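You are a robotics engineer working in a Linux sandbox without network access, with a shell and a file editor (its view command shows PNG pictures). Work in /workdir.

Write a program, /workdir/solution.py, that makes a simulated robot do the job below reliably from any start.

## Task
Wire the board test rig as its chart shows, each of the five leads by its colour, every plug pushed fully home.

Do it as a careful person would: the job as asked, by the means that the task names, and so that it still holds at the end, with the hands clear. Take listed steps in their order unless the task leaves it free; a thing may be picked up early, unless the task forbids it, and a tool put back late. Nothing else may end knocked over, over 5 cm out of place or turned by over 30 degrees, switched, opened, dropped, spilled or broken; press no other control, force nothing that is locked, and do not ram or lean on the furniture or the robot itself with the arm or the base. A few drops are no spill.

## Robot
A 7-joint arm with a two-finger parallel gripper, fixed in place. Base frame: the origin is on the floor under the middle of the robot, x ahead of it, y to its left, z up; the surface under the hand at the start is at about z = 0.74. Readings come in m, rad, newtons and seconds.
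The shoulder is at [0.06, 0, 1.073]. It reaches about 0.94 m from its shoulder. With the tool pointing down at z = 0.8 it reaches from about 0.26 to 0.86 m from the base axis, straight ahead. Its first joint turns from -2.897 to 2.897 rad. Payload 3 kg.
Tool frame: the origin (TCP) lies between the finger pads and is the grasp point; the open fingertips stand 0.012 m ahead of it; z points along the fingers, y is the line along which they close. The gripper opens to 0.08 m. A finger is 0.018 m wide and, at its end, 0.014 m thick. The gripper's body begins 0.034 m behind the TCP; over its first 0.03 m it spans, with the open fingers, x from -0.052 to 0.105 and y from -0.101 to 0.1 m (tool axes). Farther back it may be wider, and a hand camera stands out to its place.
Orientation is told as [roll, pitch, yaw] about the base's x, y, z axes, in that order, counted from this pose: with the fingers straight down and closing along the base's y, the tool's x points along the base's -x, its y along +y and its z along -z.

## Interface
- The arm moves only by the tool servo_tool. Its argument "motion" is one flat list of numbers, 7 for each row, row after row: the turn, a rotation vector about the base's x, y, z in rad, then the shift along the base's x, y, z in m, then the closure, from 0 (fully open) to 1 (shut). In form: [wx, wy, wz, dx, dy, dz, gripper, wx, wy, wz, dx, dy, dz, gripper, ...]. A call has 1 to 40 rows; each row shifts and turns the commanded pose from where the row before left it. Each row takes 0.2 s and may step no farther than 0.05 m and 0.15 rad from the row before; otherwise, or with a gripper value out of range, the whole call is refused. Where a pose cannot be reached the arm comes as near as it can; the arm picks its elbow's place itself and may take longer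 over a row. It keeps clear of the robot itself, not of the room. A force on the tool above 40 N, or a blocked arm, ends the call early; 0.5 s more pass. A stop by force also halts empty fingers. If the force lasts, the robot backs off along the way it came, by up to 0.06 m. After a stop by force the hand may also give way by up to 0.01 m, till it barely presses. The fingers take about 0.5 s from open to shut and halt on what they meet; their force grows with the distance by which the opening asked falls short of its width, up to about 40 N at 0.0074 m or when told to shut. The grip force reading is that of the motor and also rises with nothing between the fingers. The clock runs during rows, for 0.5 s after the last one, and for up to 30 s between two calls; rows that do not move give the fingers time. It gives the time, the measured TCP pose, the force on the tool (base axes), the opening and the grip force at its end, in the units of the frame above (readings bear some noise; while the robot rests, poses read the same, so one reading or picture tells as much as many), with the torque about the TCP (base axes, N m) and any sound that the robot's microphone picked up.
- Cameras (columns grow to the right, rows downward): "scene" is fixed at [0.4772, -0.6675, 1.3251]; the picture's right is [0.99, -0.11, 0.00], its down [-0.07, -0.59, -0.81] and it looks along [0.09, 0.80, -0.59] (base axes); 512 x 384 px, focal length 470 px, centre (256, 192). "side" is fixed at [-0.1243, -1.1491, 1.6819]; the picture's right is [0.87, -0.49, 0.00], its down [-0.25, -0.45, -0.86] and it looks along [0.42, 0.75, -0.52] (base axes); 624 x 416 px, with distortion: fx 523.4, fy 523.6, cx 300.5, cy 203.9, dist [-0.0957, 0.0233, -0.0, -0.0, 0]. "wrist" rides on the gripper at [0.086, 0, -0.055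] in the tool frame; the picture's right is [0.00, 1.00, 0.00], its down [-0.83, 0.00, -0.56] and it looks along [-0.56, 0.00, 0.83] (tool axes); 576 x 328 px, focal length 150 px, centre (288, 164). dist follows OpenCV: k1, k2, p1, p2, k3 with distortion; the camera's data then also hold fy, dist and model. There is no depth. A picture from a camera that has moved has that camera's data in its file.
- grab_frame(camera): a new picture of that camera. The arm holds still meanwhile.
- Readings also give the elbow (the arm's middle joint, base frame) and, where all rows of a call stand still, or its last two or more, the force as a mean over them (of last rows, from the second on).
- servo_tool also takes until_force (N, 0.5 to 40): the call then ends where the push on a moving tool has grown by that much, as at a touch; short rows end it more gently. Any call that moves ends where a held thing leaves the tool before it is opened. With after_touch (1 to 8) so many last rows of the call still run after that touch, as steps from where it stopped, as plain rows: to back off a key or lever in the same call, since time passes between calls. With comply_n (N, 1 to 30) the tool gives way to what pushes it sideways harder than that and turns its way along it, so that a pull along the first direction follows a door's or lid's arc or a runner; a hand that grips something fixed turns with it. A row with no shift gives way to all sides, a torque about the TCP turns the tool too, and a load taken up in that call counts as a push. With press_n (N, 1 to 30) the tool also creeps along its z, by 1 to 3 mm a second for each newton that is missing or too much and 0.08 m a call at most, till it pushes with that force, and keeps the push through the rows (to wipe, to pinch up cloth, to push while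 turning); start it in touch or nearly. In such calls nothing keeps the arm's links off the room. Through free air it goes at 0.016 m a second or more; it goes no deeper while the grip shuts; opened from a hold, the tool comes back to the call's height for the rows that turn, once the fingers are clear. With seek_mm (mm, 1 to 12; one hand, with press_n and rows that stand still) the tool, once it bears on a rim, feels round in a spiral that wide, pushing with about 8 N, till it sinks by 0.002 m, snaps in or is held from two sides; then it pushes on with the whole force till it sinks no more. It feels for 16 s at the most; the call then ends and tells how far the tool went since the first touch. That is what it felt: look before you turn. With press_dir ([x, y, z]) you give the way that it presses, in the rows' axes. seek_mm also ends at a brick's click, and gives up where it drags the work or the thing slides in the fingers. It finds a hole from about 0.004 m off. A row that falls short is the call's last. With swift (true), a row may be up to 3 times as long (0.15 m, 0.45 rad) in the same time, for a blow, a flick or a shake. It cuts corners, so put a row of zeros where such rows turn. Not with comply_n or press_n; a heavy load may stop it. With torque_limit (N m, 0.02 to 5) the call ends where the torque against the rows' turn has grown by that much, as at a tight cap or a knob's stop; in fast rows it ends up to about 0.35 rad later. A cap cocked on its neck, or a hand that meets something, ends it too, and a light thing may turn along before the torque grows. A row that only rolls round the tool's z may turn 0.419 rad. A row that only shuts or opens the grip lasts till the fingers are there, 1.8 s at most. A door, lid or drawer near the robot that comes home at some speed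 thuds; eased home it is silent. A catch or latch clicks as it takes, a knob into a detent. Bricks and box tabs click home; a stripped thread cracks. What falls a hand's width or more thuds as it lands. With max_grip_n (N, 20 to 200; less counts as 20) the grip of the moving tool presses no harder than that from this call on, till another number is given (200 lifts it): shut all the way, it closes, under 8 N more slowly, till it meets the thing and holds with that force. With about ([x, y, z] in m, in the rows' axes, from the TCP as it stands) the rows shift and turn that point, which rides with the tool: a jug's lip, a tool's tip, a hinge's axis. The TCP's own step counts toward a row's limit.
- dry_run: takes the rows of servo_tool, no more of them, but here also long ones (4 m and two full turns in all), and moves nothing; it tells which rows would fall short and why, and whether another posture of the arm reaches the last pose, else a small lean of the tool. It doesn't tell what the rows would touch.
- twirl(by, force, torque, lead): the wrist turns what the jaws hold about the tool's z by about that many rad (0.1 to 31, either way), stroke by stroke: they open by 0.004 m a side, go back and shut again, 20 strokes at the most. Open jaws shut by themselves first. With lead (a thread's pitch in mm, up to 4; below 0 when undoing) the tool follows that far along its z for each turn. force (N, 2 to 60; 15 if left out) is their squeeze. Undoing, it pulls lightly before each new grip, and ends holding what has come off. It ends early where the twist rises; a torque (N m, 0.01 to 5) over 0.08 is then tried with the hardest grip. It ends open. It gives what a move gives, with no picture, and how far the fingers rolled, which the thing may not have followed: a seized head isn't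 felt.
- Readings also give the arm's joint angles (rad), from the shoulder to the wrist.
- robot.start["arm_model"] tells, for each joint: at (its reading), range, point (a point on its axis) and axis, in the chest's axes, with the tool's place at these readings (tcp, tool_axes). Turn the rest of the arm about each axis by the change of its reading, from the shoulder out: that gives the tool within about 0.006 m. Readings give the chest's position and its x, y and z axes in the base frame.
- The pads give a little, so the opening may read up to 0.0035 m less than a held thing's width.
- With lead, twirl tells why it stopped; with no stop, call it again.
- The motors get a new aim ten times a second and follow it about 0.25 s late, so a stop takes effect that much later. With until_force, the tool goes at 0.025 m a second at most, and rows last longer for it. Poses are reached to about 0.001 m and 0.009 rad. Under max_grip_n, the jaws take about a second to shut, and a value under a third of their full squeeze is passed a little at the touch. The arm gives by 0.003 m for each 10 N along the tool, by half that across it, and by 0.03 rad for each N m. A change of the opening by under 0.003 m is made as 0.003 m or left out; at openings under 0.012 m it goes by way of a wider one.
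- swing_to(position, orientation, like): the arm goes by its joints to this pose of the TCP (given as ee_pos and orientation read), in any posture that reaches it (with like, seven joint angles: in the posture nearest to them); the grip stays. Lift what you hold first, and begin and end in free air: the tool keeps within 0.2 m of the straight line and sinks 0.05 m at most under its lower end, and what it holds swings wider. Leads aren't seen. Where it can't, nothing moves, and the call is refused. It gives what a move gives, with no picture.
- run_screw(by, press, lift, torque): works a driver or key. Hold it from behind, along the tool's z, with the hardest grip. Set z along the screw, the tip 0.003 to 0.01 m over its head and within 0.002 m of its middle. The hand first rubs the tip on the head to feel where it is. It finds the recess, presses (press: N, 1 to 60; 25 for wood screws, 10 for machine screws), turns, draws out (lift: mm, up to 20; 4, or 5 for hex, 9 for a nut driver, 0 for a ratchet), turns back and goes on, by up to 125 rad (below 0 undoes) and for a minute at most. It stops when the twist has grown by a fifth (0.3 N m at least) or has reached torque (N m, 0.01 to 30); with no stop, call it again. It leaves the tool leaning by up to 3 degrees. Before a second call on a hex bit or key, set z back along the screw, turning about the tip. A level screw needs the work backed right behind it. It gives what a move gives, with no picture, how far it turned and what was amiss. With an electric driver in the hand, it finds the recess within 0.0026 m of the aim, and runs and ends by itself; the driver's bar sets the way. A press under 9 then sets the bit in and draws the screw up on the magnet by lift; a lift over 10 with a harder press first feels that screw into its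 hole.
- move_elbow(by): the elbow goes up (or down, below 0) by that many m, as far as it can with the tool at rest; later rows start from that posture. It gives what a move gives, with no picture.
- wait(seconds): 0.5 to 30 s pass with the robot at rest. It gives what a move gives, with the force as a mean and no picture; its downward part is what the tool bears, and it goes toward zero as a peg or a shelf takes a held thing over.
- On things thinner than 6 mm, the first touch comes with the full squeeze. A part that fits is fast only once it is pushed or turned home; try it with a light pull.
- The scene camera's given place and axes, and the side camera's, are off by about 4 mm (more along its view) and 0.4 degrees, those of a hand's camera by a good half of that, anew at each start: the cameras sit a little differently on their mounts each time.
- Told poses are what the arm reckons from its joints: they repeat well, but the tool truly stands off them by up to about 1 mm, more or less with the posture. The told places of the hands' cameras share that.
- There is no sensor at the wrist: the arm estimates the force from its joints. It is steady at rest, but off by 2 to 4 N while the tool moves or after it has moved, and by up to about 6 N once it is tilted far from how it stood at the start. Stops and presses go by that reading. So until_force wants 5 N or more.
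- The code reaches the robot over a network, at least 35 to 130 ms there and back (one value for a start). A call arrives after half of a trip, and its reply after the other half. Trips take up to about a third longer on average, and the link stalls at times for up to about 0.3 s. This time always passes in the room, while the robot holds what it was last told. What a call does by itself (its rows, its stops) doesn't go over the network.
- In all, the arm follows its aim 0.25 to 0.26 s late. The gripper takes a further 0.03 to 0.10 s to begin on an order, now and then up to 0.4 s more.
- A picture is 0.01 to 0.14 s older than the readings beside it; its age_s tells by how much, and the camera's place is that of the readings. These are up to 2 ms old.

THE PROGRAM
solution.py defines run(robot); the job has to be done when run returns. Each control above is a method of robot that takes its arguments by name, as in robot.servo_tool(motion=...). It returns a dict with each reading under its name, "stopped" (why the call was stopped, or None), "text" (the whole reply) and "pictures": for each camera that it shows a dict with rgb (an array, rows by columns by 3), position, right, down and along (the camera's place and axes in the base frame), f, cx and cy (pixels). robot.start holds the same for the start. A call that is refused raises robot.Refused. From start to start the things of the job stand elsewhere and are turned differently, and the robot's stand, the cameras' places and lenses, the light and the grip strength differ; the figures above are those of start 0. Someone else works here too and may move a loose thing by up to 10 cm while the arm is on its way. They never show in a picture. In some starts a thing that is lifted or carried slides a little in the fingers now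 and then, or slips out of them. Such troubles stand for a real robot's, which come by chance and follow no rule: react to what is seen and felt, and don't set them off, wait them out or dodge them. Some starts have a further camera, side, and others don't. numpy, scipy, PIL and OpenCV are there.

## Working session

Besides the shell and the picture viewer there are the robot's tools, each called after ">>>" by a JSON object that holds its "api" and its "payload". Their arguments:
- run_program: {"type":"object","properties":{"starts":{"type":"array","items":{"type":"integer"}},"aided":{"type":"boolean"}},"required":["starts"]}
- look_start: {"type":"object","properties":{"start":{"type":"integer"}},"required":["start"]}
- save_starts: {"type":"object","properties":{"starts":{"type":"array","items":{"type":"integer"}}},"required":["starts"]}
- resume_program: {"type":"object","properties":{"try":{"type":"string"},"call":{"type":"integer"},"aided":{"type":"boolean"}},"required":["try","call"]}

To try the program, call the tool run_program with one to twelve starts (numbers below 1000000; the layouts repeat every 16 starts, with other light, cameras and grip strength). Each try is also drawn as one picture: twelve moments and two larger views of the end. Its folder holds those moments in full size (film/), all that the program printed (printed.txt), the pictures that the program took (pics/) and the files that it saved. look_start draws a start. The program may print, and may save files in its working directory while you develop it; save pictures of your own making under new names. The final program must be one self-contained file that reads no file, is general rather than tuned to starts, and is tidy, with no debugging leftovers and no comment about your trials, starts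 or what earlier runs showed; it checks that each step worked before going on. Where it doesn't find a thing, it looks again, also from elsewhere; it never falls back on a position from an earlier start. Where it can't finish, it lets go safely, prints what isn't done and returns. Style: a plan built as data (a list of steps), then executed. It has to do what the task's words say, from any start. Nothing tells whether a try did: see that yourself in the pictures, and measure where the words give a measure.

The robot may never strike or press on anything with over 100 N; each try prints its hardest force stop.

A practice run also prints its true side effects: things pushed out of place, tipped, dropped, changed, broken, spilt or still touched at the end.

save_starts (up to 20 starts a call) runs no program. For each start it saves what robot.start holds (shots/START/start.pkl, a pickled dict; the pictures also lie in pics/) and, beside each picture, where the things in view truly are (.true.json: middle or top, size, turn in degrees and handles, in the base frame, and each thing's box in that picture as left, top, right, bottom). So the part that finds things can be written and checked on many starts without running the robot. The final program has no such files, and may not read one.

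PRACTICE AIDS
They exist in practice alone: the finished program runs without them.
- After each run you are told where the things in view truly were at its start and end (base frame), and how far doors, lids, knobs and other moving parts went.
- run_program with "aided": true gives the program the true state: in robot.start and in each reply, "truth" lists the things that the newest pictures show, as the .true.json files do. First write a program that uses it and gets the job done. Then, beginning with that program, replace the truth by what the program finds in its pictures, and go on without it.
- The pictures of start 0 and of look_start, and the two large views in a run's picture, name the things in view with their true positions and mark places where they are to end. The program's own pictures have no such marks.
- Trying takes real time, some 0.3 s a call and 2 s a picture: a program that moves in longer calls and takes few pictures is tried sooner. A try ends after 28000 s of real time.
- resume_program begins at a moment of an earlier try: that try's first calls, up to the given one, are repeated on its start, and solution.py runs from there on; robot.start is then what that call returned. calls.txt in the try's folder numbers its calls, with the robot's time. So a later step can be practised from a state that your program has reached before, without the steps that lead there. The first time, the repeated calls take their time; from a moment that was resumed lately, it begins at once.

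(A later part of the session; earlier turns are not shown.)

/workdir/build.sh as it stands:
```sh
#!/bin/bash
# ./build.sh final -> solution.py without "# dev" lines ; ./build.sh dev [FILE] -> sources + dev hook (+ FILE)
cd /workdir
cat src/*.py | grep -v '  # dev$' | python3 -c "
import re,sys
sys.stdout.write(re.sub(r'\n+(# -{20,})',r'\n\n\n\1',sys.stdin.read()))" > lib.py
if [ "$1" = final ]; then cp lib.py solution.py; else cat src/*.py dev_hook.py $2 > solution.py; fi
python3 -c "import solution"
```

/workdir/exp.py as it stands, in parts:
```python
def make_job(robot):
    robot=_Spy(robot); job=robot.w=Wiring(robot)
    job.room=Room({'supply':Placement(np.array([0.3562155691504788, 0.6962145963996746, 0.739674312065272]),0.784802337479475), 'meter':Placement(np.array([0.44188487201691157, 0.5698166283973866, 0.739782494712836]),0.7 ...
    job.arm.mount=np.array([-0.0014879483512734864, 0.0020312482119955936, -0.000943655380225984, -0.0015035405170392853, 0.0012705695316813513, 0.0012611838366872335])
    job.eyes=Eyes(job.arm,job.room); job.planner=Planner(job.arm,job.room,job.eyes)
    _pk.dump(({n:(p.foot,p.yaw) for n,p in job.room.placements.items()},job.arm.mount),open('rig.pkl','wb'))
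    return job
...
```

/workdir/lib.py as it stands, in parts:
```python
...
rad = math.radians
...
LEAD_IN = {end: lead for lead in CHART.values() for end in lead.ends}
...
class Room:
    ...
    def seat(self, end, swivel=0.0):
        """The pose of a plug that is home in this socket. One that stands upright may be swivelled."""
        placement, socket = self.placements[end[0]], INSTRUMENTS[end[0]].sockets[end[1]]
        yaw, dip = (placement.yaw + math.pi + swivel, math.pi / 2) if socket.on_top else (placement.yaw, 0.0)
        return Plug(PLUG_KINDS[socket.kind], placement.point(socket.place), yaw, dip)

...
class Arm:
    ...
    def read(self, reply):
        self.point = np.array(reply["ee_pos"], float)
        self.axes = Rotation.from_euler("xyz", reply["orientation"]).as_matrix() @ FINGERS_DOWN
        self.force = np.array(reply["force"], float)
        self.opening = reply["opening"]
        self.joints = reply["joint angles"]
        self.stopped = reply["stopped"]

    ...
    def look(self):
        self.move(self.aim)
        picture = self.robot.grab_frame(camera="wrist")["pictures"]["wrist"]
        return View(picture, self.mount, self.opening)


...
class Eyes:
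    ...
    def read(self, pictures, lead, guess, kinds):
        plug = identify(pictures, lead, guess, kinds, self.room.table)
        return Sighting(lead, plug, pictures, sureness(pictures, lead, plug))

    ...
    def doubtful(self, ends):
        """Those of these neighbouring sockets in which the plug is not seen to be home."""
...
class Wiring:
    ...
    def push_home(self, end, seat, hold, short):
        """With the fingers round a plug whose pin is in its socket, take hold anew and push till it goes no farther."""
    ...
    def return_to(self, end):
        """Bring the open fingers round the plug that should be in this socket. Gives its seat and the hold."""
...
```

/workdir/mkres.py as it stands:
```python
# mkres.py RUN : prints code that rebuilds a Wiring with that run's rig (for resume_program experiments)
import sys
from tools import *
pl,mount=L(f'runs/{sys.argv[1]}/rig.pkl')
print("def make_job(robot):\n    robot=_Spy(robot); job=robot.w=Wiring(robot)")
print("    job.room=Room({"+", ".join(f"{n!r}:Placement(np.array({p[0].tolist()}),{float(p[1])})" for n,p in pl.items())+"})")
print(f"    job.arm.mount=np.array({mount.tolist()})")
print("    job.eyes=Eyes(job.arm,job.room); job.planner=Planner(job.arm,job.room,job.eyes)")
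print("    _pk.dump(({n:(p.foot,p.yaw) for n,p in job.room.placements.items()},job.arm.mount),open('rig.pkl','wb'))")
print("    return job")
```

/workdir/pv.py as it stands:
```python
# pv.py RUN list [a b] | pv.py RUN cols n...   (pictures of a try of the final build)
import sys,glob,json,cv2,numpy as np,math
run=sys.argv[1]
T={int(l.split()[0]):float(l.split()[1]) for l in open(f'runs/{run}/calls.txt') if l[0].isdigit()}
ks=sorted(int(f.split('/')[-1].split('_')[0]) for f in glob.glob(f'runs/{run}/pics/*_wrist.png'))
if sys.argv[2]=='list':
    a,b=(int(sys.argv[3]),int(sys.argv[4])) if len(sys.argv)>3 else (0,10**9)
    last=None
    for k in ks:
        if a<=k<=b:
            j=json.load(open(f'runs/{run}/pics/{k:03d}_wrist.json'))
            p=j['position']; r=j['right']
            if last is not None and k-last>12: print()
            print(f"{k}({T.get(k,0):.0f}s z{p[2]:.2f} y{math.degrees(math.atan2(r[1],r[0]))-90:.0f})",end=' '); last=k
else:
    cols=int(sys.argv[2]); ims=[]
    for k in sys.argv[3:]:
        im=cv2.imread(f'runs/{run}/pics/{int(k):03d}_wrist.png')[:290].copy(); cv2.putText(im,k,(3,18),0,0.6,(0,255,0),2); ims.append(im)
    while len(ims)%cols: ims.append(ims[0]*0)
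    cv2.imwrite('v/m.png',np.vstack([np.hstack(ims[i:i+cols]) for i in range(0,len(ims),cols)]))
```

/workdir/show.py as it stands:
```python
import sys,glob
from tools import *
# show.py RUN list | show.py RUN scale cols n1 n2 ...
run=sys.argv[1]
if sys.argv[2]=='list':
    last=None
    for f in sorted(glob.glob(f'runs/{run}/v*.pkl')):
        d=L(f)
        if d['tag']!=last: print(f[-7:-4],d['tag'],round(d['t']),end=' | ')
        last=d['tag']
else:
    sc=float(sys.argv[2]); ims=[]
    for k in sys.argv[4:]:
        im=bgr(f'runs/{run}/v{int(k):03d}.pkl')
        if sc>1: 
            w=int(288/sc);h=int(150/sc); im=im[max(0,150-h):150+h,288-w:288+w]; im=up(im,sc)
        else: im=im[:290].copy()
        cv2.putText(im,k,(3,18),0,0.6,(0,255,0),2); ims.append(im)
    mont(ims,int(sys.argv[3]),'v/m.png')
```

```bash
cd /workdir && cat > tl.py <<'E'
# tl.py RUN a b : timeline of calls
import glob,json,sys
run=sys.argv[1]; a,b=int(sys.argv[2]),int(sys.argv[3])
L=[l.split() for l in open(f'runs/{run}/calls.txt') if l[0].isdigit()]
ks=sorted(int(f.split('/')[-1].split('_')[0]) for f in glob.glob(f'runs/{run}/pics/*_wrist.png'))[1:]
m={int(l[0]):k for l,k in zip([l for l in L if l[3]=='grab_frame'],ks)}
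t0=0;seg=[];first=0
for l in L:
    n,t=int(l[0]),float(l[1]); d=t-t0; t0=t
    if l[3]=='grab_frame':
        if len(seg)>7 and a<=n and first<=b: print(f'after {first} (p{m.get(first)}):',' '.join(seg),f'-> {n}')
        seg=[];first=n
    else: seg.append({'d':'d'}.get(l[3][0]) or ('SWING' if l[3]=='swing_to' else f'{d:.1f}'))
E
python3 tl.py 045_start200 0 800; cat > solution.py <<'E'
def run(robot):
    print(robot.start['text'][:230], robot.start['stopped'], robot.start['text'][-45:])
E
```

```text
after 108 (p124): 1.0 1.2 0.7 0.8 1.5 0.8 0.9 0.8 0.7 1.2 d 13.4 1.5 1.1 1.4 1.4 d 5.7 SWING d 3.0 0.7 -> 131
after 167 (p191): d d 3.4 0.7 1.2 0.7 0.8 0.7 0.8 1.5 0.8 0.8 0.7 0.8 1.3 d 9.2 1.2 1.2 1.3 1.4 d 3.4 0.8 -> 192
after 234 (p265): 0.9 1.1 0.8 0.7 0.8 0.8 2.9 0.8 0.7 0.8 0.8 1.1 d 9.1 2.4 1.3 0.8 0.8 0.7 0.8 0.7 0.8 0.7 0.8 0.7 0.8 0.8 0.7 0.8 1.3 0.8 1.3 0.8 0.8 0.7 0.8 0.7 0.8 1.3 1.4 1.4 d 7.9 0.8 -> 279
after 308 (p343): 0.9 1.1 0.8 0.8 0.7 0.8 2.8 0.7 0.8 0.7 0.8 1.2 d 10.5 1.2 1.3 1.4 1.3 d 3.8 0.7 -> 330
after 388 (p427): 0.8 1.2 0.7 0.8 0.7 0.8 2.6 0.7 0.8 0.8 0.7 1.2 d 7.0 1.4 0.7 0.8 0.7 0.8 0.8 0.7 0.8 0.7 0.9 0.8 0.8 0.8 0.7 1.4 0.7 1.4 0.7 0.8 0.7 0.8 0.8 1.3 1.4 1.3 d 8.6 SWING d 3.0 0.8 -> 434
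after 463 (p506): 0.9 1.2 0.7 0.8 2.6 0.9 1.2 d 9.3 1.2 1.3 1.4 1.4 d 4.6 0.8 -> 480
after 509 (p554): 1.0 1.1 0.8 0.7 0.8 0.8 1.0 0.8 0.7 0.8 0.7 1.2 d 2.1 d 4.4 SWING d 3.0 0.7 -> 530
after 554 (p600): d d 3.2 0.8 1.1 0.8 0.7 0.8 0.7 2.9 0.8 0.7 0.8 0.7 1.3 d 6.1 1.2 1.3 1.4 1.3 d 3.6 0.7 -> 579
after 603 (p651): d d 3.6 0.7 1.2 0.7 0.9 1.6 0.7 0.8 0.8 0.7 1.2 d 6.0 1.4 1.3 1.4 1.4 d 2.6 0.8 -> 626
after 655 (p704): 1.1 1.1 0.8 0.7 0.8 0.7 1.4 0.9 0.8 0.7 0.8 1.4 d 7.3 1.3 1.3 1.1 1.4 1.4 d 3.0 0.8 -> 678
after 707 (p758): 0.9 1.2 0.7 0.8 0.7 0.8 1.4 0.7 0.8 0.8 0.7 1.2 d 6.8 1.3 1.6 1.4 1.4 d 6.7 0.8 -> 729
after 759 (p811): 0.9 1.2 0.7 0.8 0.9 0.7 1.4 0.7 0.8 0.7 0.8 1.2 d 14.6 1.0 0.7 0.8 0.7 0.8 0.7 0.8 0.8 0.7 0.8 0.7 0.8 0.7 0.8 0.8 0.7 1.6 0.7 1.4 0.8 0.7 0.8 0.7 0.8 0.8 0.7 0.8 1.3 1.0 1.3 0.8 0.8 0.7 0.8 1.5 2.1 0.7 1.4 0.8 0.7 0.8 0.7 0.8 0.8 0.7 0.8 0.7 1.8 0.7 1.4 0.8 0.7 0.8 0.7 0.8 0.7 0.8 2.0 1.3 1.4 d 3.5 0.8 -> 837
```

>>> {"api": "resume_program", "payload": {"try": "045_start200", "call": 434}}

```text
start 200: the program ran to its end; ended at 526 s after 0 calls; force stops 0; side effects: none; picture: runs/048_start200/film.png
truly, at the start (base frame, m): red test lead middle [0.577, 0.175, 0.743]; red banana plug middle [0.529, 0.088, 0.746], turned 163.0 degrees; red banana plug middle [0.569, 0.076, 0.746], turned 163.0 degrees; yellow test lead middle [0.474, -0.109, 0.743]; yellow banana plug middle [0.439, -0.01, 0.746], turned 8.0 degrees; yellow banana plug middle [0.481, -0.004, 0.746], turned 8.0 degrees; black test lead middle [0.623, 0.066, 0.742]; black banana plug middle [0.592, -0.083, 0.746], turned 176.0 degrees; black banana plug middle [0.634, -0.086, 0.746], turned 176.0 degrees; white usb lead middle [0.532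, -0.429, 0.742]; white wide usb plug middle [0.523, -0.332, 0.744], turned -7.0 degrees; white small usb plug middle [0.565, -0.338, 0.744], turned -7.0 degrees; blue usb lead middle [0.606, -0.408, 0.742]; blue wide usb plug middle [0.614, -0.307, 0.744], turned -17.0 degrees; blue small usb plug middle [0.655, -0.319, 0.744], turned -17.0 degrees
truly, at the end (base frame, m): red test lead middle [0.587, 0.171, 0.747]; red banana plug middle [0.684, 0.152, 0.766], turned -90.0 degrees; red banana plug middle [0.576, 0.076, 0.746], turned 167.0 degrees; yellow test lead middle [0.474, -0.109, 0.743]; yellow banana plug middle [0.439, -0.01, 0.746], turned 8.0 degrees; yellow banana plug middle [0.481, -0.004, 0.746], turned 8.0 degrees; black test lead middle [0.611, 0.193, 0.749]; black banana plug middle [0.459, 0.082, 0.746], turned 127.0 degrees; black banana plug middle [0.684, 0.228, 0.766], turned -90.0 degrees; white usb lead middle [0.532, -0.429, 0.742]; white wide usb plug middle [0.523, -0.332, 0.744], turned -7.0 degrees; white small usb plug middle [0.565, -0.338, 0.744], turned -7.0 degrees; blue usb lead middle [0.606, -0.408, 0.742]; blue wide usb plug middle [0.614, -0.307, 0.744], turned -17.0 degrees; blue small usb plug middle [0.655, -0.319, 0.744], turned -17.0 degrees
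taken None taken
```

>>> {"api": "resume_program", "payload": {"try": "045_start200", "call": 516}}

```text
start 200: the program ran to its end; ended at 624 s after 0 calls; force stops 0; side effects: rig black lead a is still touched; picture: runs/049_start200/film.png
truly, at the start (base frame, m): red test lead middle [0.577, 0.175, 0.743]; red banana plug middle [0.529, 0.088, 0.746], turned 163.0 degrees; red banana plug middle [0.569, 0.076, 0.746], turned 163.0 degrees; yellow test lead middle [0.474, -0.109, 0.743]; yellow banana plug middle [0.439, -0.01, 0.746], turned 8.0 degrees; yellow banana plug middle [0.481, -0.004, 0.746], turned 8.0 degrees; black test lead middle [0.623, 0.066, 0.742]; black banana plug middle [0.592, -0.083, 0.746], turned 176.0 degrees; black banana plug middle [0.634, -0.086, 0.746], turned 176.0 degrees; white usb lead middle [0.532, -0.429, 0.742]; white wide usb plug middle [0.523, -0.332, 0.744], turned -7.0 degrees; white small usb plug middle [0.565, -0.338, 0.744], turned -7.0 degrees; blue usb lead middle [0.606, -0.408, 0.742]; blue wide usb plug middle [0.614, -0.307, 0.744], turned -17.0 degrees; blue small usb plug middle [0.655, -0.319, 0.744], turned -17.0 degrees
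truly, at the end (base frame, m): red test lead middle [0.56, 0.166, 0.749]; red banana plug middle [0.684, 0.152, 0.766], turned -90.0 degrees; red banana plug middle [0.45, 0.106, 0.747], turned 137.0 degrees; yellow test lead middle [0.474, -0.109, 0.743]; yellow banana plug middle [0.439, -0.01, 0.746], turned 8.0 degrees; yellow banana plug middle [0.481, -0.004, 0.746], turned 8.0 degrees; black test lead middle [0.61, 0.207, 0.748]; black banana plug middle [0.463, 0.102, 0.746], turned 136.0 degrees; black banana plug middle [0.684, 0.228, 0.766], turned -90.0 degrees; white usb lead middle [0.532, -0.429, 0.742]; white wide usb plug middle [0.523, -0.332, 0.744], turned -7.0 degrees; white small usb plug middle [0.565, -0.338, 0.744], turned -7.0 degrees; blue usb lead middle [0.606, -0.408, 0.742]; blue wide usb plug middle [0.614, -0.307, 0.744], turned -17.0 degrees; blue small usb plug middle [0.655, -0.319, 0.744], turned -17.0 degrees
clock: 624.2
ee_pos: [0.448, 0.1022, 0.7655]
orientation: [0.002, 0.222, 0.845]
force: [0.4, -1.1, -0.1]
moment: [0.13, 0.05, 0.0]
opening: 0.0245
grip_force: 0.4
joint angles: [0.056, 0.365, 0.18, 2.543, -0.438, 0.461, -0.202]
el stopped in row 2: the force on the tool changed by as much as was asked; the commanded pose now lies on the row's line, as far along as the tool got  the row's line, as far along as the tool got
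```

>>> {"api": "resume_program", "payload": {"try": "045_start200", "call": 611}}

```text
start 200: the program ran to its end; ended at 737 s after 0 calls; force stops 0; side effects: rig black lead is still touched; picture: runs/050_start200/film.png
truly, at the start (base frame, m): red test lead middle [0.577, 0.175, 0.743]; red banana plug middle [0.529, 0.088, 0.746], turned 163.0 degrees; red banana plug middle [0.569, 0.076, 0.746], turned 163.0 degrees; yellow test lead middle [0.474, -0.109, 0.743]; yellow banana plug middle [0.439, -0.01, 0.746], turned 8.0 degrees; yellow banana plug middle [0.481, -0.004, 0.746], turned 8.0 degrees; black test lead middle [0.623, 0.066, 0.742]; black banana plug middle [0.592, -0.083, 0.746], turned 176.0 degrees; black banana plug middle [0.634, -0.086, 0.746], turned 176.0 degrees; white usb lead middle [0.532, -0.429, 0.742]; white wide usb plug middle [0.523, -0.332, 0.744], turned -7.0 degrees; white small usb plug middle [0.565, -0.338, 0.744], turned -7.0 degrees; blue usb lead middle [0.606, -0.408, 0.742]; blue wide usb plug middle [0.614, -0.307, 0.744], turned -17.0 degrees; blue small usb plug middle [0.655, -0.319, 0.744], turned -17.0 degrees
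truly, at the end (base frame, m): red test lead middle [0.559, 0.167, 0.75]; red banana plug middle [0.684, 0.152, 0.766], turned -90.0 degrees; red banana plug middle [0.44, 0.162, 0.748], turned 94.0 degrees; yellow test lead middle [0.474, -0.109, 0.743]; yellow banana plug middle [0.439, -0.01, 0.746], turned 8.0 degrees; yellow banana plug middle [0.481, -0.004, 0.746], turned 8.0 degrees; black test lead middle [0.61, 0.203, 0.749]; black banana plug middle [0.439, 0.141, 0.746], turned 101.0 degrees; black banana plug middle [0.684, 0.228, 0.766], turned -90.0 degrees; white usb lead middle [0.532, -0.429, 0.742]; white wide usb plug middle [0.523, -0.332, 0.744], turned -7.0 degrees; white small usb plug middle [0.565, -0.338, 0.744], turned -7.0 degrees; blue usb lead middle [0.606, -0.408, 0.742]; blue wide usb plug middle [0.614, -0.307, 0.744], turned -17.0 degrees; blue small usb plug middle [0.655, -0.319, 0.744], turned -17.0 degrees
clock: 736.5
ee_pos: [0.4814, 0.1654, 0.7602]
orientation: [0.002, -0.003, -0.117]
force: [0.9, -0.1, 0.9]
moment: [0.08, 0.13, 0.05]
opening: 0.0203
grip_force: 0.1
joint angles: [0.374, 0.428, 0.0, 2.512, -0.003, 0.201, 0.494]
e None  0.0, 0.0], [0.0, 1.0, 0.0], [0.0, 0.0, 1.0]]
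```

>>> {"api": "resume_program", "payload": {"try": "045_start200", "call": 729}}

```text
start 200: the program ran to its end; ended at 882 s after 0 calls; force stops 1, the hardest at 40 N; side effects: none; picture: runs/051_start200/film.png
truly, at the start (base frame, m): red test lead middle [0.577, 0.175, 0.743]; red banana plug middle [0.529, 0.088, 0.746], turned 163.0 degrees; red banana plug middle [0.569, 0.076, 0.746], turned 163.0 degrees; yellow test lead middle [0.474, -0.109, 0.743]; yellow banana plug middle [0.439, -0.01, 0.746], turned 8.0 degrees; yellow banana plug middle [0.481, -0.004, 0.746], turned 8.0 degrees; black test lead middle [0.623, 0.066, 0.742]; black banana plug middle [0.592, -0.083, 0.746], turned 176.0 degrees; black banana plug middle [0.634, -0.086, 0.746], turned 176.0 degrees; white usb lead middle [0.532, -0.429, 0.742]; white wide usb plug middle [0.523, -0.332, 0.744], turned -7.0 degrees; white small usb plug middle [0.565, -0.338, 0.744], turned -7.0 degrees; blue usb lead middle [0.606, -0.408, 0.742]; blue wide usb plug middle [0.614, -0.307, 0.744], turned -17.0 degrees; blue small usb plug middle [0.655, -0.319, 0.744], turned -17.0 degrees
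truly, at the end (base frame, m): red test lead middle [0.541, 0.166, 0.75]; red banana plug middle [0.684, 0.152, 0.766], turned -90.0 degrees; red banana plug middle [0.409, 0.203, 0.747], turned 65.0 degrees; yellow test lead middle [0.474, -0.109, 0.743]; yellow banana plug middle [0.439, -0.01, 0.746], turned 8.0 degrees; yellow banana plug middle [0.481, -0.004, 0.746], turned 8.0 degrees; black test lead middle [0.584, 0.205, 0.747]; black banana plug middle [0.396, 0.166, 0.746], turned 105.0 degrees; black banana plug middle [0.684, 0.228, 0.766], turned -90.0 degrees; white usb lead middle [0.532, -0.429, 0.742]; white wide usb plug middle [0.523, -0.332, 0.744], turned -7.0 degrees; white small usb plug middle [0.565, -0.338, 0.744], turned -7.0 degrees; blue usb lead middle [0.606, -0.408, 0.742]; blue wide usb plug middle [0.614, -0.307, 0.744], turned -17.0 degrees; blue small usb plug middle [0.655, -0.319, 0.744], turned -17.0 degrees
taken None taken
```

```bash
cd /workdir && cat > solution.py <<'E'
def run(robot):
    t = robot.start['text']
    print([l for l in t.splitlines() if l.split(':')[0] in ('clock','ee_pos','orientation','force','opening','grip_force','stops so far')], robot.start['stopped'])
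E
```

```text
(no output)
```

>>> {"api": "resume_program", "payload": {"try": "045_start200", "call": 771}}

```text
start 200: the program ran to its end; ended at 926 s after 0 calls; force stops 0; side effects: none; picture: runs/052_start200/film.png
truly, at the start (base frame, m): red test lead middle [0.577, 0.175, 0.743]; red banana plug middle [0.529, 0.088, 0.746], turned 163.0 degrees; red banana plug middle [0.569, 0.076, 0.746], turned 163.0 degrees; yellow test lead middle [0.474, -0.109, 0.743]; yellow banana plug middle [0.439, -0.01, 0.746], turned 8.0 degrees; yellow banana plug middle [0.481, -0.004, 0.746], turned 8.0 degrees; black test lead middle [0.623, 0.066, 0.742]; black banana plug middle [0.592, -0.083, 0.746], turned 176.0 degrees; black banana plug middle [0.634, -0.086, 0.746], turned 176.0 degrees; white usb lead middle [0.532, -0.429, 0.742]; white wide usb plug middle [0.523, -0.332, 0.744], turned -7.0 degrees; white small usb plug middle [0.565, -0.338, 0.744], turned -7.0 degrees; blue usb lead middle [0.606, -0.408, 0.742]; blue wide usb plug middle [0.614, -0.307, 0.744], turned -17.0 degrees; blue small usb plug middle [0.655, -0.319, 0.744], turned -17.0 degrees
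truly, at the end (base frame, m): red test lead middle [0.541, 0.166, 0.75]; red banana plug middle [0.684, 0.152, 0.766], turned -90.0 degrees; red banana plug middle [0.409, 0.203, 0.747], turned 65.0 degrees; yellow test lead middle [0.474, -0.109, 0.743]; yellow banana plug middle [0.439, -0.01, 0.746], turned 8.0 degrees; yellow banana plug middle [0.481, -0.004, 0.746], turned 8.0 degrees; black test lead middle [0.584, 0.205, 0.747]; black banana plug middle [0.396, 0.166, 0.746], turned 105.0 degrees; black banana plug middle [0.684, 0.228, 0.766], turned -90.0 degrees; white usb lead middle [0.532, -0.429, 0.742]; white wide usb plug middle [0.523, -0.332, 0.744], turned -7.0 degrees; white small usb plug middle [0.565, -0.338, 0.744], turned -7.0 degrees; blue usb lead middle [0.606, -0.408, 0.742]; blue wide usb plug middle [0.614, -0.307, 0.744], turned -17.0 degrees; blue small usb plug middle [0.655, -0.319, 0.744], turned -17.0 degrees
['clock: 925.8', 'ee_pos: [0.4033, 0.1208, 0.762]', 'orientation: [-0.046, 0.768, -0.115]', 'force: [-2.3, 2.5, 0.1]', 'opening: 0.0', 'grip_force: 24.1', 'stops so far: 1, the hardest at 40 N'] None
```

```bash
cd /workdir && python3 pv.py 045_start200 2 651 704 752 758 805 811; sed -n '/    def carry(self, way/,/def let_go/p' src/h_job.py
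```

```text
    def carry(self, way):
        """Take the held part along the way; a snag or a slip ends it."""
        arm = self.arm
        arrived = arm.move(*way, step=0.015, swing=0.08, until_force=SNAG_FORCE)
        if not arm.is_holding():
            raise Trouble("the plug slipped out of the fingers")
        if not arrived:
            raise Trouble("the lead snagged" if arm.stopped else "the arm fell short of its goal")

    def let_go(self, retreat):
```

View /workdir/v/m.png

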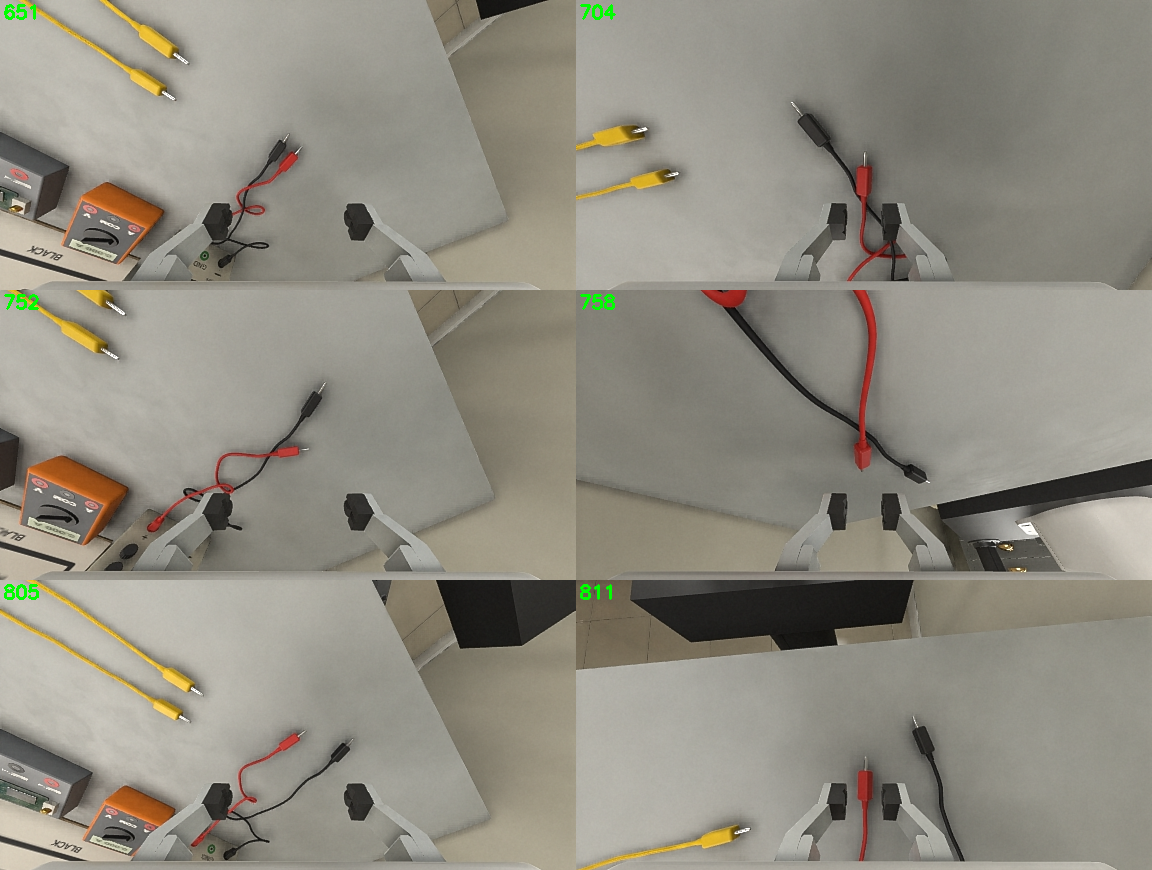

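>>> {"api": "resume_program", "payload": {"try": "045_start200", "call": 671}}

```text
start 200: the program ran to its end; ended at 810 s after 0 calls; force stops 1, the hardest at 138 N; side effects: none; picture: runs/053_start200/film.png
truly, at the start (base frame, m): red test lead middle [0.577, 0.175, 0.743]; red banana plug middle [0.529, 0.088, 0.746], turned 163.0 degrees; red banana plug middle [0.569, 0.076, 0.746], turned 163.0 degrees; yellow test lead middle [0.474, -0.109, 0.743]; yellow banana plug middle [0.439, -0.01, 0.746], turned 8.0 degrees; yellow banana plug middle [0.481, -0.004, 0.746], turned 8.0 degrees; black test lead middle [0.623, 0.066, 0.742]; black banana plug middle [0.592, -0.083, 0.746], turned 176.0 degrees; black banana plug middle [0.634, -0.086, 0.746], turned 176.0 degrees; white usb lead middle [0.532, -0.429, 0.742]; white wide usb plug middle [0.523, -0.332, 0.744], turned -7.0 degrees; white small usb plug middle [0.565, -0.338, 0.744], turned -7.0 degrees; blue usb lead middle [0.606, -0.408, 0.742]; blue wide usb plug middle [0.614, -0.307, 0.744], turned -17.0 degrees; blue small usb plug middle [0.655, -0.319, 0.744], turned -17.0 degrees
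truly, at the end (base frame, m): red test lead middle [0.549, 0.174, 0.751]; red banana plug middle [0.684, 0.152, 0.766], turned -90.0 degrees; red banana plug middle [0.428, 0.219, 0.749], turned 55.0 degrees; yellow test lead middle [0.474, -0.109, 0.743]; yellow banana plug middle [0.439, -0.01, 0.746], turned 8.0 degrees; yellow banana plug middle [0.481, -0.004, 0.746], turned 8.0 degrees; black test lead middle [0.563, 0.212, 0.747]; black banana plug middle [0.366, 0.191, 0.746], turned 104.0 degrees; black banana plug middle [0.684, 0.228, 0.766], turned -90.0 degrees; white usb lead middle [0.532, -0.429, 0.742]; white wide usb plug middle [0.523, -0.332, 0.744], turned -7.0 degrees; white small usb plug middle [0.565, -0.338, 0.744], turned -7.0 degrees; blue usb lead middle [0.606, -0.408, 0.742]; blue wide usb plug middle [0.614, -0.307, 0.744], turned -17.0 degrees; blue small usb plug middle [0.655, -0.319, 0.744], turned -17.0 degrees
['clock: 810.1', 'ee_pos: [0.4108, 0.1946, 0.7747]', 'orientation: [-0.005, 0.323, -0.112]', 'force: [-0.4, -0.1, 0.5]', 'opening: 0.0059', 'grip_force: 0.1', 'stops so far: 1, the hardest at 138 N'] None
```

>>> {"api": "resume_program", "payload": {"try": "045_start200", "call": 670}}

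```text
start 200: the program ran to its end; ended at 809 s after 0 calls; force stops 1, the hardest at 138 N; side effects: none; picture: runs/054_start200/film.png
truly, at the start (base frame, m): red test lead middle [0.577, 0.175, 0.743]; red banana plug middle [0.529, 0.088, 0.746], turned 163.0 degrees; red banana plug middle [0.569, 0.076, 0.746], turned 163.0 degrees; yellow test lead middle [0.474, -0.109, 0.743]; yellow banana plug middle [0.439, -0.01, 0.746], turned 8.0 degrees; yellow banana plug middle [0.481, -0.004, 0.746], turned 8.0 degrees; black test lead middle [0.623, 0.066, 0.742]; black banana plug middle [0.592, -0.083, 0.746], turned 176.0 degrees; black banana plug middle [0.634, -0.086, 0.746], turned 176.0 degrees; white usb lead middle [0.532, -0.429, 0.742]; white wide usb plug middle [0.523, -0.332, 0.744], turned -7.0 degrees; white small usb plug middle [0.565, -0.338, 0.744], turned -7.0 degrees; blue usb lead middle [0.606, -0.408, 0.742]; blue wide usb plug middle [0.614, -0.307, 0.744], turned -17.0 degrees; blue small usb plug middle [0.655, -0.319, 0.744], turned -17.0 degrees
truly, at the end (base frame, m): red test lead middle [0.549, 0.174, 0.751]; red banana plug middle [0.684, 0.152, 0.766], turned -90.0 degrees; red banana plug middle [0.428, 0.22, 0.749], turned 55.0 degrees; yellow test lead middle [0.474, -0.109, 0.743]; yellow banana plug middle [0.439, -0.01, 0.746], turned 8.0 degrees; yellow banana plug middle [0.481, -0.004, 0.746], turned 8.0 degrees; black test lead middle [0.563, 0.212, 0.747]; black banana plug middle [0.366, 0.191, 0.746], turned 104.0 degrees; black banana plug middle [0.684, 0.228, 0.766], turned -90.0 degrees; white usb lead middle [0.532, -0.429, 0.742]; white wide usb plug middle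 [0.523, -0.332, 0.744], turned -7.0 degrees; white small usb plug middle [0.565, -0.338, 0.744], turned -7.0 degrees; blue usb lead middle [0.606, -0.408, 0.742]; blue wide usb plug middle [0.614, -0.307, 0.744], turned -17.0 degrees; blue small usb plug middle [0.655, -0.319, 0.744], turned -17.0 degrees
['clock: 808.8', 'ee_pos: [0.4099, 0.1945, 0.7734]', 'orientation: [0.049, 0.327, -0.094]', 'force: [0.5, -0.2, -0.1]', 'opening: 0.0', 'grip_force: 23.5', 'stops so far: 1, the hardest at 138 N'] stopped in row 3: the force on the tool passed its limit at 138 N (the readings are from after the stop); the commanded pose is now the measured one
```

>>> {"api": "resume_program", "payload": {"try": "045_start200", "call": 669}}

```text
start 200: the program ran to its end; ended at 808 s after 0 calls; force stops 0; side effects: rig red lead b is still touched; rig black lead is still touched; picture: runs/055_start200/film.png
truly, at the start (base frame, m): red test lead middle [0.577, 0.175, 0.743]; red banana plug middle [0.529, 0.088, 0.746], turned 163.0 degrees; red banana plug middle [0.569, 0.076, 0.746], turned 163.0 degrees; yellow test lead middle [0.474, -0.109, 0.743]; yellow banana plug middle [0.439, -0.01, 0.746], turned 8.0 degrees; yellow banana plug middle [0.481, -0.004, 0.746], turned 8.0 degrees; black test lead middle [0.623, 0.066, 0.742]; black banana plug middle [0.592, -0.083, 0.746], turned 176.0 degrees; black banana plug middle [0.634, -0.086, 0.746], turned 176.0 degrees; white usb lead middle [0.532, -0.429, 0.742]; white wide usb plug middle [0.523, -0.332, 0.744], turned -7.0 degrees; white small usb plug middle [0.565, -0.338, 0.744], turned -7.0 degrees; blue usb lead middle [0.606, -0.408, 0.742]; blue wide usb plug middle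 [0.614, -0.307, 0.744], turned -17.0 degrees; blue small usb plug middle [0.655, -0.319, 0.744], turned -17.0 degrees
truly, at the end (base frame, m): red test lead middle [0.538, 0.171, 0.752]; red banana plug middle [0.684, 0.152, 0.766], turned -90.0 degrees; red banana plug middle [0.392, 0.191, 0.757], turned 83.0 degrees; yellow test lead middle [0.474, -0.109, 0.743]; yellow banana plug middle [0.439, -0.01, 0.746], turned 8.0 degrees; yellow banana plug middle [0.481, -0.004, 0.746], turned 8.0 degrees; black test lead middle [0.546, 0.207, 0.751]; black banana plug middle [0.339, 0.169, 0.748], turned 106.0 degrees; black banana plug middle [0.684, 0.228, 0.766], turned -90.0 degrees; white usb lead middle [0.532, -0.429, 0.742]; white wide usb plug middle [0.523, -0.332, 0.744], turned -7.0 degrees; white small usb plug middle [0.565, -0.338, 0.744], turned -7.0 degrees; blue usb lead middle [0.606, -0.408, 0.742]; blue wide usb plug middle [0.614, -0.307, 0.744], turned -17.0 degrees; blue small usb plug middle [0.655, -0.319, 0.744], turned -17.0 degrees
['clock: 807.5', 'ee_pos: [0.403, 0.1896, 0.7659]', 'orientation: [0.0, 0.346, -0.101]', 'force: [-1.2, 1.3, 0.4]', 'opening: 0.0143', 'grip_force: 30.3'] None
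```

```bash
cd /workdir && awk '/^connect red/,/^draw_out white/' runs/046_start203/printed.txt | grep -v "try \|touch" | cut -c1-170 | tail -42; python3 show.py 046_start203 list | tr '\n' ' ' | tail -c 1800
```

```text
    TANGLED
    shift grasp cable 0.073 skew 0.0 cov 0.0 92 0 [8.  0.  7.1]
Trouble in step ('connect', 'red', 0, 1): the fingers did not get down beside the plug
connect red 0 1 767.7
    find 0.84 banana [-219, 140, 6] y-47 d0 r0 #108 true-est [-0.9, 1.5, 0.3] yaw 1 dip 0
    find 0.33 banana [-224, 134, 12] y6 d19 r-21 #108 true-est [6.5, 5.5, -1.4] yaw -52 dip 0
    find 0.36 banana [-296, 222, 6] y-46 d-2 r5 #111 true-est [111.6, -0.5, -3.6] yaw 0 dip 0
    TANGLED
    shift grasp cable 0.103 skew 0.0 cov 0.0 100 0 [8.  0.  7.1]
    grip 0.0028 22.7
    aside [-270.  120.    2.] 90
    find 0.95 banana [-203, 174, 8] y41 d8 r-6 #118 true-est [0.9, 0.6, -0.3] yaw -89 dip 7
    find 0.93 banana [-184, 138, 6] y20 d0 r0 #118 true-est [1.3, 1.2, 0.3] yaw -89 dip 2
    hover 0.95 banana [-184, 138, 6] y20 d0 r0 #119 true-est [1.3, 1.2, 0.3] yaw -89 dip 2
    grip 0.0115 23.4
    in hand 0.0115 + sw -0 banana [-28, 112, 26] y0 d-0 r0 #120 true-est [0.4, 0.8, 1.0] yaw 33 dip 0
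    push 14.6:0 12.6:3 10.2:5 7.1:5 5.9:9 4.6:15 0.8:11 0.7:17 0.7:24 | side [ 0.6 -1. ] [-3.  2.]
    push 0.6:6 0.4:15 0.4:24 0.2:26 | side [0.6 0.1] [-6.  5.]
    find 0.96 banana [-134, 216, 10] y102 d13 r3 #127 true-est [1.4, -0.2, -0.9] yaw -90 dip 14
    hover 0.97 banana [-134, 216, 10] y102 d13 r3 #128 true-est [1.4, -0.2, -0.9] yaw -90 dip 14
    grip 0.0113 22.7
    in hand 0.0113 A sw 0 banana [18, 29, 80] y-180 d90 r0 #129 true-est [4.7, -1.3, 0.4] yaw -92 dip 84
    push 16.9:4 13.6:3 10.1:3 9.8:8 9.3:11 8.4:15 7.5:18 3.3:15 3.3:19 3.3:22 | side [-0.2  0.4] [3. 8.]
    push 3.3:5 3.1:10 3.0:13 3.1:18 3.0:23 2.9:26 2.6:27 | side [-0.6 -0.3] [3. 9.]
set_aside black (-220, 90, 0) 1036.4
    find 0.90 banana [-128, 58, 6] y-52 d0 r0 #136 true-est [-0.9, 0.7, 0.3] yaw -1 dip 0
connect yellow 1 0 1069.7
    find 0.96 banana [-98, -162, 6] y66 d0 r0 #143 true-est [1.9, 0.6, 0.3] yaw 1 dip 0
    find 0.95 banana [-137, -145, 6] y66 d0 r0 #143 true-est [2.0, 0.1, 0.3] yaw 0 dip 0
    hover 0.93 banana [-98, -162, 6] y66 d0 r0 #144 true-est [1.9, 0.6, 0.3] yaw 1 dip 0
    grip 0.0115 23.4
    in hand 0.0115 BAT+ sw -0 banana [26, -113, 72] y-180 d90 r0 #145 true-est [0.7, -0.6, 1.0] yaw -1 dip 89
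    push 14.4:1 13.5:4 12.1:5 7.0:4 6.5:7 5.6:11 4.6:14 0.6:12 0.6:17 0.6:22 | side [-0.2 -0.8] [-1.  4.]
    push 0.7:5 0.6:10 0.6:15 0.5:20 0.4:23 0.3:26 0.3:27 | side [-0.1 -0.2] [2. 7.]
    find 0.96 banana [-79, -162, 10] y165 d15 r9 #152 true-est [0.5, -0.7, 1.4] yaw 31 dip 13
    hover 0.96 banana [-79, -162, 10] y165 d15 r9 #153 true-est [0.5, -0.7, 1.4] yaw 31 dip 13
    grip 0.0115 23.3
    in hand 0.0113 COM sw 45 banana [17, 0, 79] y-135 d90 r0 #154 true-est [0.1, -1.3, -1.9] yaw 94 dip 84
    push 14.3:0 11.1:2 9.6:4 8.5:7 5.8:9 5.8:13 5.7:18 5.6:20 5.5:22 | side [ 0.2 -0.6] [-5.  3.]
    push 5.4:5 4.5:8 3.4:12 2.6:16 1.0:19 -1.3:20 -1.4:25 -1.4:26 | side [ 0.1 -0.6] [-3.  4.]
    push -0.1:5 -0.1:10 -0.6:15 -0.9:19 -1.1:25 -1.2:26 | side [ 0.5 -0.1] [-5.  4.]
draw_out white 0.11 (-190, -340, 0) 1258.8
000  4 | 019 find black 98 | 047 hover black 336 | 048 find black 364 | 058 hover black 417 | 059 hand black 435 | 060 find black 470 | 067 find red 504 | 119 hover red 894 | 120 hand red 914 | 121 find red 948 | 128 hover red 984 | 129 hand red 1009 | 130 find black 1041 | 137 find yellow 1075 | 144 hover yellow 1110 | 145 hand yellow 1135 | 146 find yellow 1165 | 153 hover yellow 1198 | 154 hand yellow 1222 | 155 find white 1264 | 162 find blue 1295 | 169 hover blue 1332 | 170 hand blue 1352 | 171 find blue 1378 | 178 hover blue 1411 | 179 hand blue 1434 | 180 find white 1467 | 187 hover white 1501 | 188 hand white 1519 | 189 find white 1544 | 196 hover white 1581 | 197 find white 1610 | 204 hover white 1645 | 205 hand white 1669 | 206 check hub 1694 | 208 check tester 1705 | 210 check board 1715 | 214 check meter 1736 | 216 check supply 1780 | 218 find black 1790 | 225 hover black 1826 | 226 hand black 1859 | 227 check hub 1890 | 231 check tester 1942 | 233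 check board 1952 | 237 check meter 1973 | 240 check supply 2008 | 
```

```bash
cd /workdir && cat show.py; python3 - <<'E'
import pickle,cv2,numpy as np
ims=[]
for n in (153,154,214,215,237,238):
    d=pickle.load(open(f'runs/046_start203/v{n:03d}.pkl','rb')); im=np.asarray(d['P']['rgb'])[:,:,::-1]
    c=im[70:230,190:390] if n>200 else im[110:270,188:388]
    c=cv2.resize(c,None,fx=2.5,fy=2.5,interpolation=cv2.INTER_CUBIC); cv2.putText(c,str(n),(3,18),0,0.6,(0,255,0),2); ims.append(c)
cv2.imwrite('v/m.png',np.vstack([np.hstack(ims[:3]),np.hstack(ims[3:])]))
E
```

```text
import sys,glob
from tools import *
# show.py RUN list | show.py RUN scale cols n1 n2 ...
run=sys.argv[1]
if sys.argv[2]=='list':
    last=None
    for f in sorted(glob.glob(f'runs/{run}/v*.pkl')):
        d=L(f)
        if d['tag']!=last: print(f[-7:-4],d['tag'],round(d['t']),end=' | ')
        last=d['tag']
else:
    sc=float(sys.argv[2]); ims=[]
    for k in sys.argv[4:]:
        im=bgr(f'runs/{run}/v{int(k):03d}.pkl')
        if sc>1: 
            w=int(288/sc);h=int(150/sc); im=im[max(0,150-h):150+h,288-w:288+w]; im=up(im,sc)
        else: im=im[:290].copy()
        cv2.putText(im,k,(3,18),0,0.6,(0,255,0),2); ims.append(im)
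    mont(ims,int(sys.argv[3]),'v/m.png')
```

View /workdir/v/m.png

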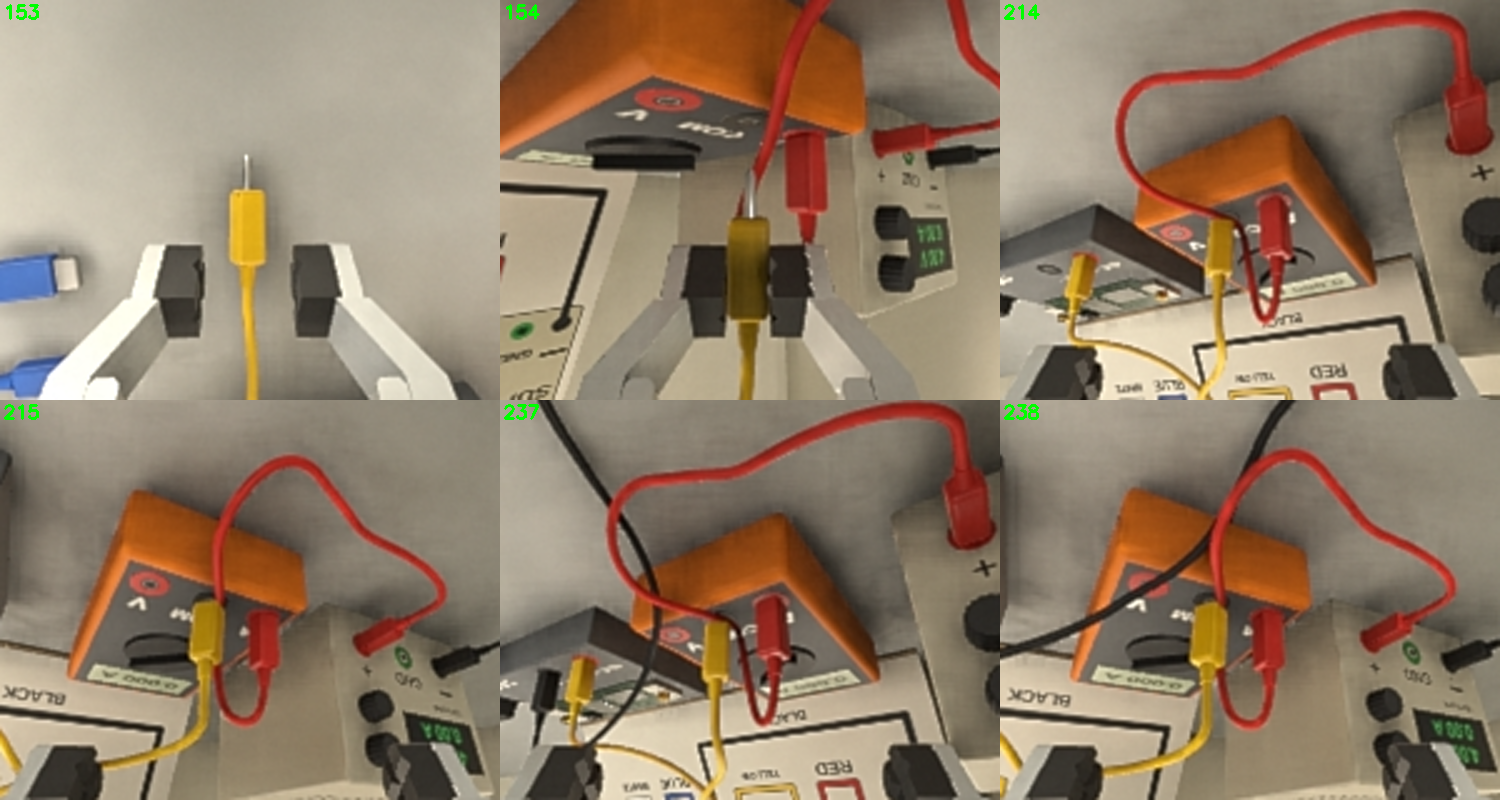

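```bash
cd /workdir && python3 mkres.py 046_start203 > exp.py && cat >> exp.py <<'E'
def run(robot):
    job=make_job(robot); arm=job.arm; room=job.room
    for end in LEAD_IN: room.seated[end]=room.seat(end, rad(45) if end==('meter','COM') else 0.0)
    def tell(tag):
        arm.look()
        for t in job.arm.robot.truth:
            if 'usb plug' in t['name']: print(tag,t['name'],t['centre'],t['yaw'],t['tilt'])
    end=('tester','IN')
    print(job.eyes.doubtful([end,('tester','OUT')])); tell('before')
    job.push_home(end,*job.return_to(end),0.0)
    print(job.eyes.doubtful([end,('tester','OUT')])); tell('after')
    print('\n.' + ' ' * 10 + '.')
E
./build.sh dev exp.py; tail -1 runs/045_start203/calls.txt
```

```text
1780 2223.3 s swing_to
```

>>> {"api": "resume_program", "payload": {"try": "045_start203", "call": 1780, "aided": true}}

```text
start 203: the program ran to its end; ended at 2265 s after 34 calls; force stops 1, the hardest at 40 N; side effects: none; picture: runs/056_start203/film.png
truly, at the start (base frame, m): red test lead middle [0.327, 0.63, 0.743]; red banana plug middle [0.36, 0.535, 0.746], turned -149.0 degrees; red banana plug middle [0.396, 0.557, 0.746], turned -149.0 degrees; yellow test lead middle [0.538, 0.321, 0.743]; yellow banana plug middle [0.482, 0.41, 0.746], turned 21.0 degrees; yellow banana plug middle [0.521, 0.425, 0.746], turned 21.0 degrees; black test lead middle [0.365, 0.615, 0.745]; black banana plug middle [0.476, 0.515, 0.746], turned -123.0 degrees; black banana plug middle [0.499, 0.55, 0.746], turned -123.0 degrees; white usb lead middle [0.646, 0.198, 0.742]; white wide usb plug middle [0.593, 0.279, 0.744], turned 20.0 degrees; white small usb plug middle [0.633, 0.294, 0.744], turned 20.0 degrees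; blue usb lead middle [0.676, 0.302, 0.742]; blue wide usb plug middle [0.599, 0.369, 0.744], turned 37.0 degrees; blue small usb plug middle [0.633, 0.394, 0.744], turned 37.0 degrees
truly, at the end (base frame, m): red test lead middle [0.403, 0.619, 0.793]; red banana plug middle [0.469, 0.638, 0.787], turned 136.0 degrees; red banana plug middle [0.411, 0.697, 0.766], turned -45.0 degrees; yellow test lead middle [0.564, 0.613, 0.842]; yellow banana plug middle [0.49, 0.618, 0.787], turned -91.0 degrees; yellow banana plug middle [0.575, 0.544, 0.779], turned 135.0 degrees; black test lead middle [0.434, 0.594, 0.772]; black banana plug middle [0.602, 0.517, 0.779], turned 135.0 degrees; black banana plug middle [0.358, 0.751, 0.766], turned -45.0 degrees; white usb lead middle [0.702, 0.271, 0.747]; white wide usb plug middle [0.783, 0.309, 0.754], turned -45.0 degrees; white small usb plug middle [0.728, 0.364, 0.753], turned -45.0 degrees; blue usb lead middle [0.616, 0.359, 0.746]; blue wide usb plug middle [0.697, 0.396, 0.753], turned -45.0 degrees; blue small usb plug middle [0.618, 0.46, 0.753], turned -44.0 degrees
    look white n2 0.77 out 1.5
    look blue n2 0.95 out 0.5
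[]
before white wide usb plug [0.783, 0.309, 0.754] -45.0 91
before white small usb plug [0.728, 0.363, 0.752] -42.0 92
before blue wide usb plug [0.697, 0.396, 0.753] -45.0 91
before blue small usb plug [0.618, 0.46, 0.753] -44.0 90
    push -0.2:7 -0.5:18 -0.9:29 | side [0.  0.4] [6. 7.]
    look white n2 0.86 out 0.5
    look blue n2 0.95 out 0.5
[]
after white wide usb plug [0.783, 0.309, 0.754] -45.0 91
after white small usb plug [0.728, 0.364, 0.753] -45.0 92
after blue wide usb plug [0.697, 0.396, 0.753] -45.0 91
after blue small usb plug [0.618, 0.46, 0.753] -44.0 90

.          .
```

```bash
cd /workdir && cat t_seat.py; cat > t_snap.py <<'E'
import glob,re,subprocess,sys
rows=[]
for f in sorted(glob.glob('runs/0[34]*_start*/printed.txt')):
    L=open(f).read().splitlines(); run=f.split('/')[1]
    for i,l in enumerate(L):
        m=re.match(r'\s+in hand \S+ (\S+) sw (\S+) (\w+).*true-est (\[.*?\]).*dip (\S+)',l)
        if not m: continue
        P=[]
        for k in L[i+1:]:
            if k.startswith('    push'): P.append([tuple(map(float,x.rstrip('!').split(':'))) for x in k.split('|')[0].split()[1:]])
            elif '[stop]' in k or '[short]' in k: continue
            else: break
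        lim={'banana':7.5,'wide':8,'small':5}[m[3]]
        ins=[p for p in P if p[-1][0]<lim]
        if not ins: continue
        ins=P[P.index(ins[0]):]
        def snap(p): return max([(a[0]-b[0]) for a,b in zip(p,p[1:]) if b[1]<=a[1]+1 and a[1]>=9]+[0])
        rows.append((run,m[1],m[3],m[4],m[5],len(P)-len(ins),[round(snap(p),1) for p in ins],[p[-1][0] for p in ins],k[:60] if 'Trouble' in k else ''))
print(len(rows))
import collections
print(collections.Counter((r[2],max(r[6])>=2) for r in rows))
for r in rows:
    if r[2]=='banana' and (max(r[6])<2): print(*r)
E
python3 t_snap.py
```

```text
from dev import *
import sys
# t_seat.py RUN : how far each plug stands out of its seat (mm), whenever that changes
run=sys.argv[1]; room,mount=rig(run); last={}
for f in sorted(glob.glob(f'runs/{run}/v*.pkl')):
    d=L(f); 
    if not d['truth']: continue
    S=seats_true(room,d['truth']); txt=''
    for end,lead in LEAD_IN.items():
        T=truth_plugs(d['truth'],lead)
        x=S[end][2]*1000 if end in S else (99 if len(T)==2 else None)
        if x is None: continue
        if abs(x-last.get(end,99))>0.7: txt+=f" {end[1]}:{x:.1f}"; last[end]=x
    if txt: print(f"#{f[-7:-4]} {d['tag']} t{d['t']:.0f}{txt};",end=' ')
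print()
478
Counter({('banana', True): 288, ('wide', True): 91, ('small', True): 89, ('banana', False): 9, ('small', False): 1})
031_start106 A banana [-0.4, 0.1, 0.7] 89 0 [1.2, 0] [-0.4, -0.5] 
035_start122 COM banana [1.3, 0.0, -5.6] 75 3 [0.9] [5.7] Trouble in step ('connect', 'yellow', 1, 0): the plug is not
036_start140 COM banana [1.6, -0.8, 1.5] 85 3 [0, 0.3] [6.7, 6.0] Trouble in step ('connect', 'yellow', 1, 0): the plug stuck 
038_start142 BAT- banana [-3.4, 0.2, -1.5] 77 5 [0] [7.3] Trouble in step ('connect_last', 'black'): the plug is not i
038_start142 - banana [1.0, -0.5, 2.1] 2 0 [0, 0] [2.1, 1.9] 
042_start171 - banana [-0.4, 0.5, -1.0] 1 0 [1.5, 0] [0.0, -0.3] 
043_start180 BAT- banana [0.3, 0.4, 1.1] 89 0 [1.2, 0] [-0.2, -0.3] 
044_start184 - banana [4.3, 0.5, 1.1] -1 0 [0, 0] [3.7, 3.5] Trouble in step ('connect', 'black', 0): the plug stuck on i
044_start186 + banana [0.0, -0.3, -0.8] -1 0 [0, 0] [1.1, 0.9] 
```

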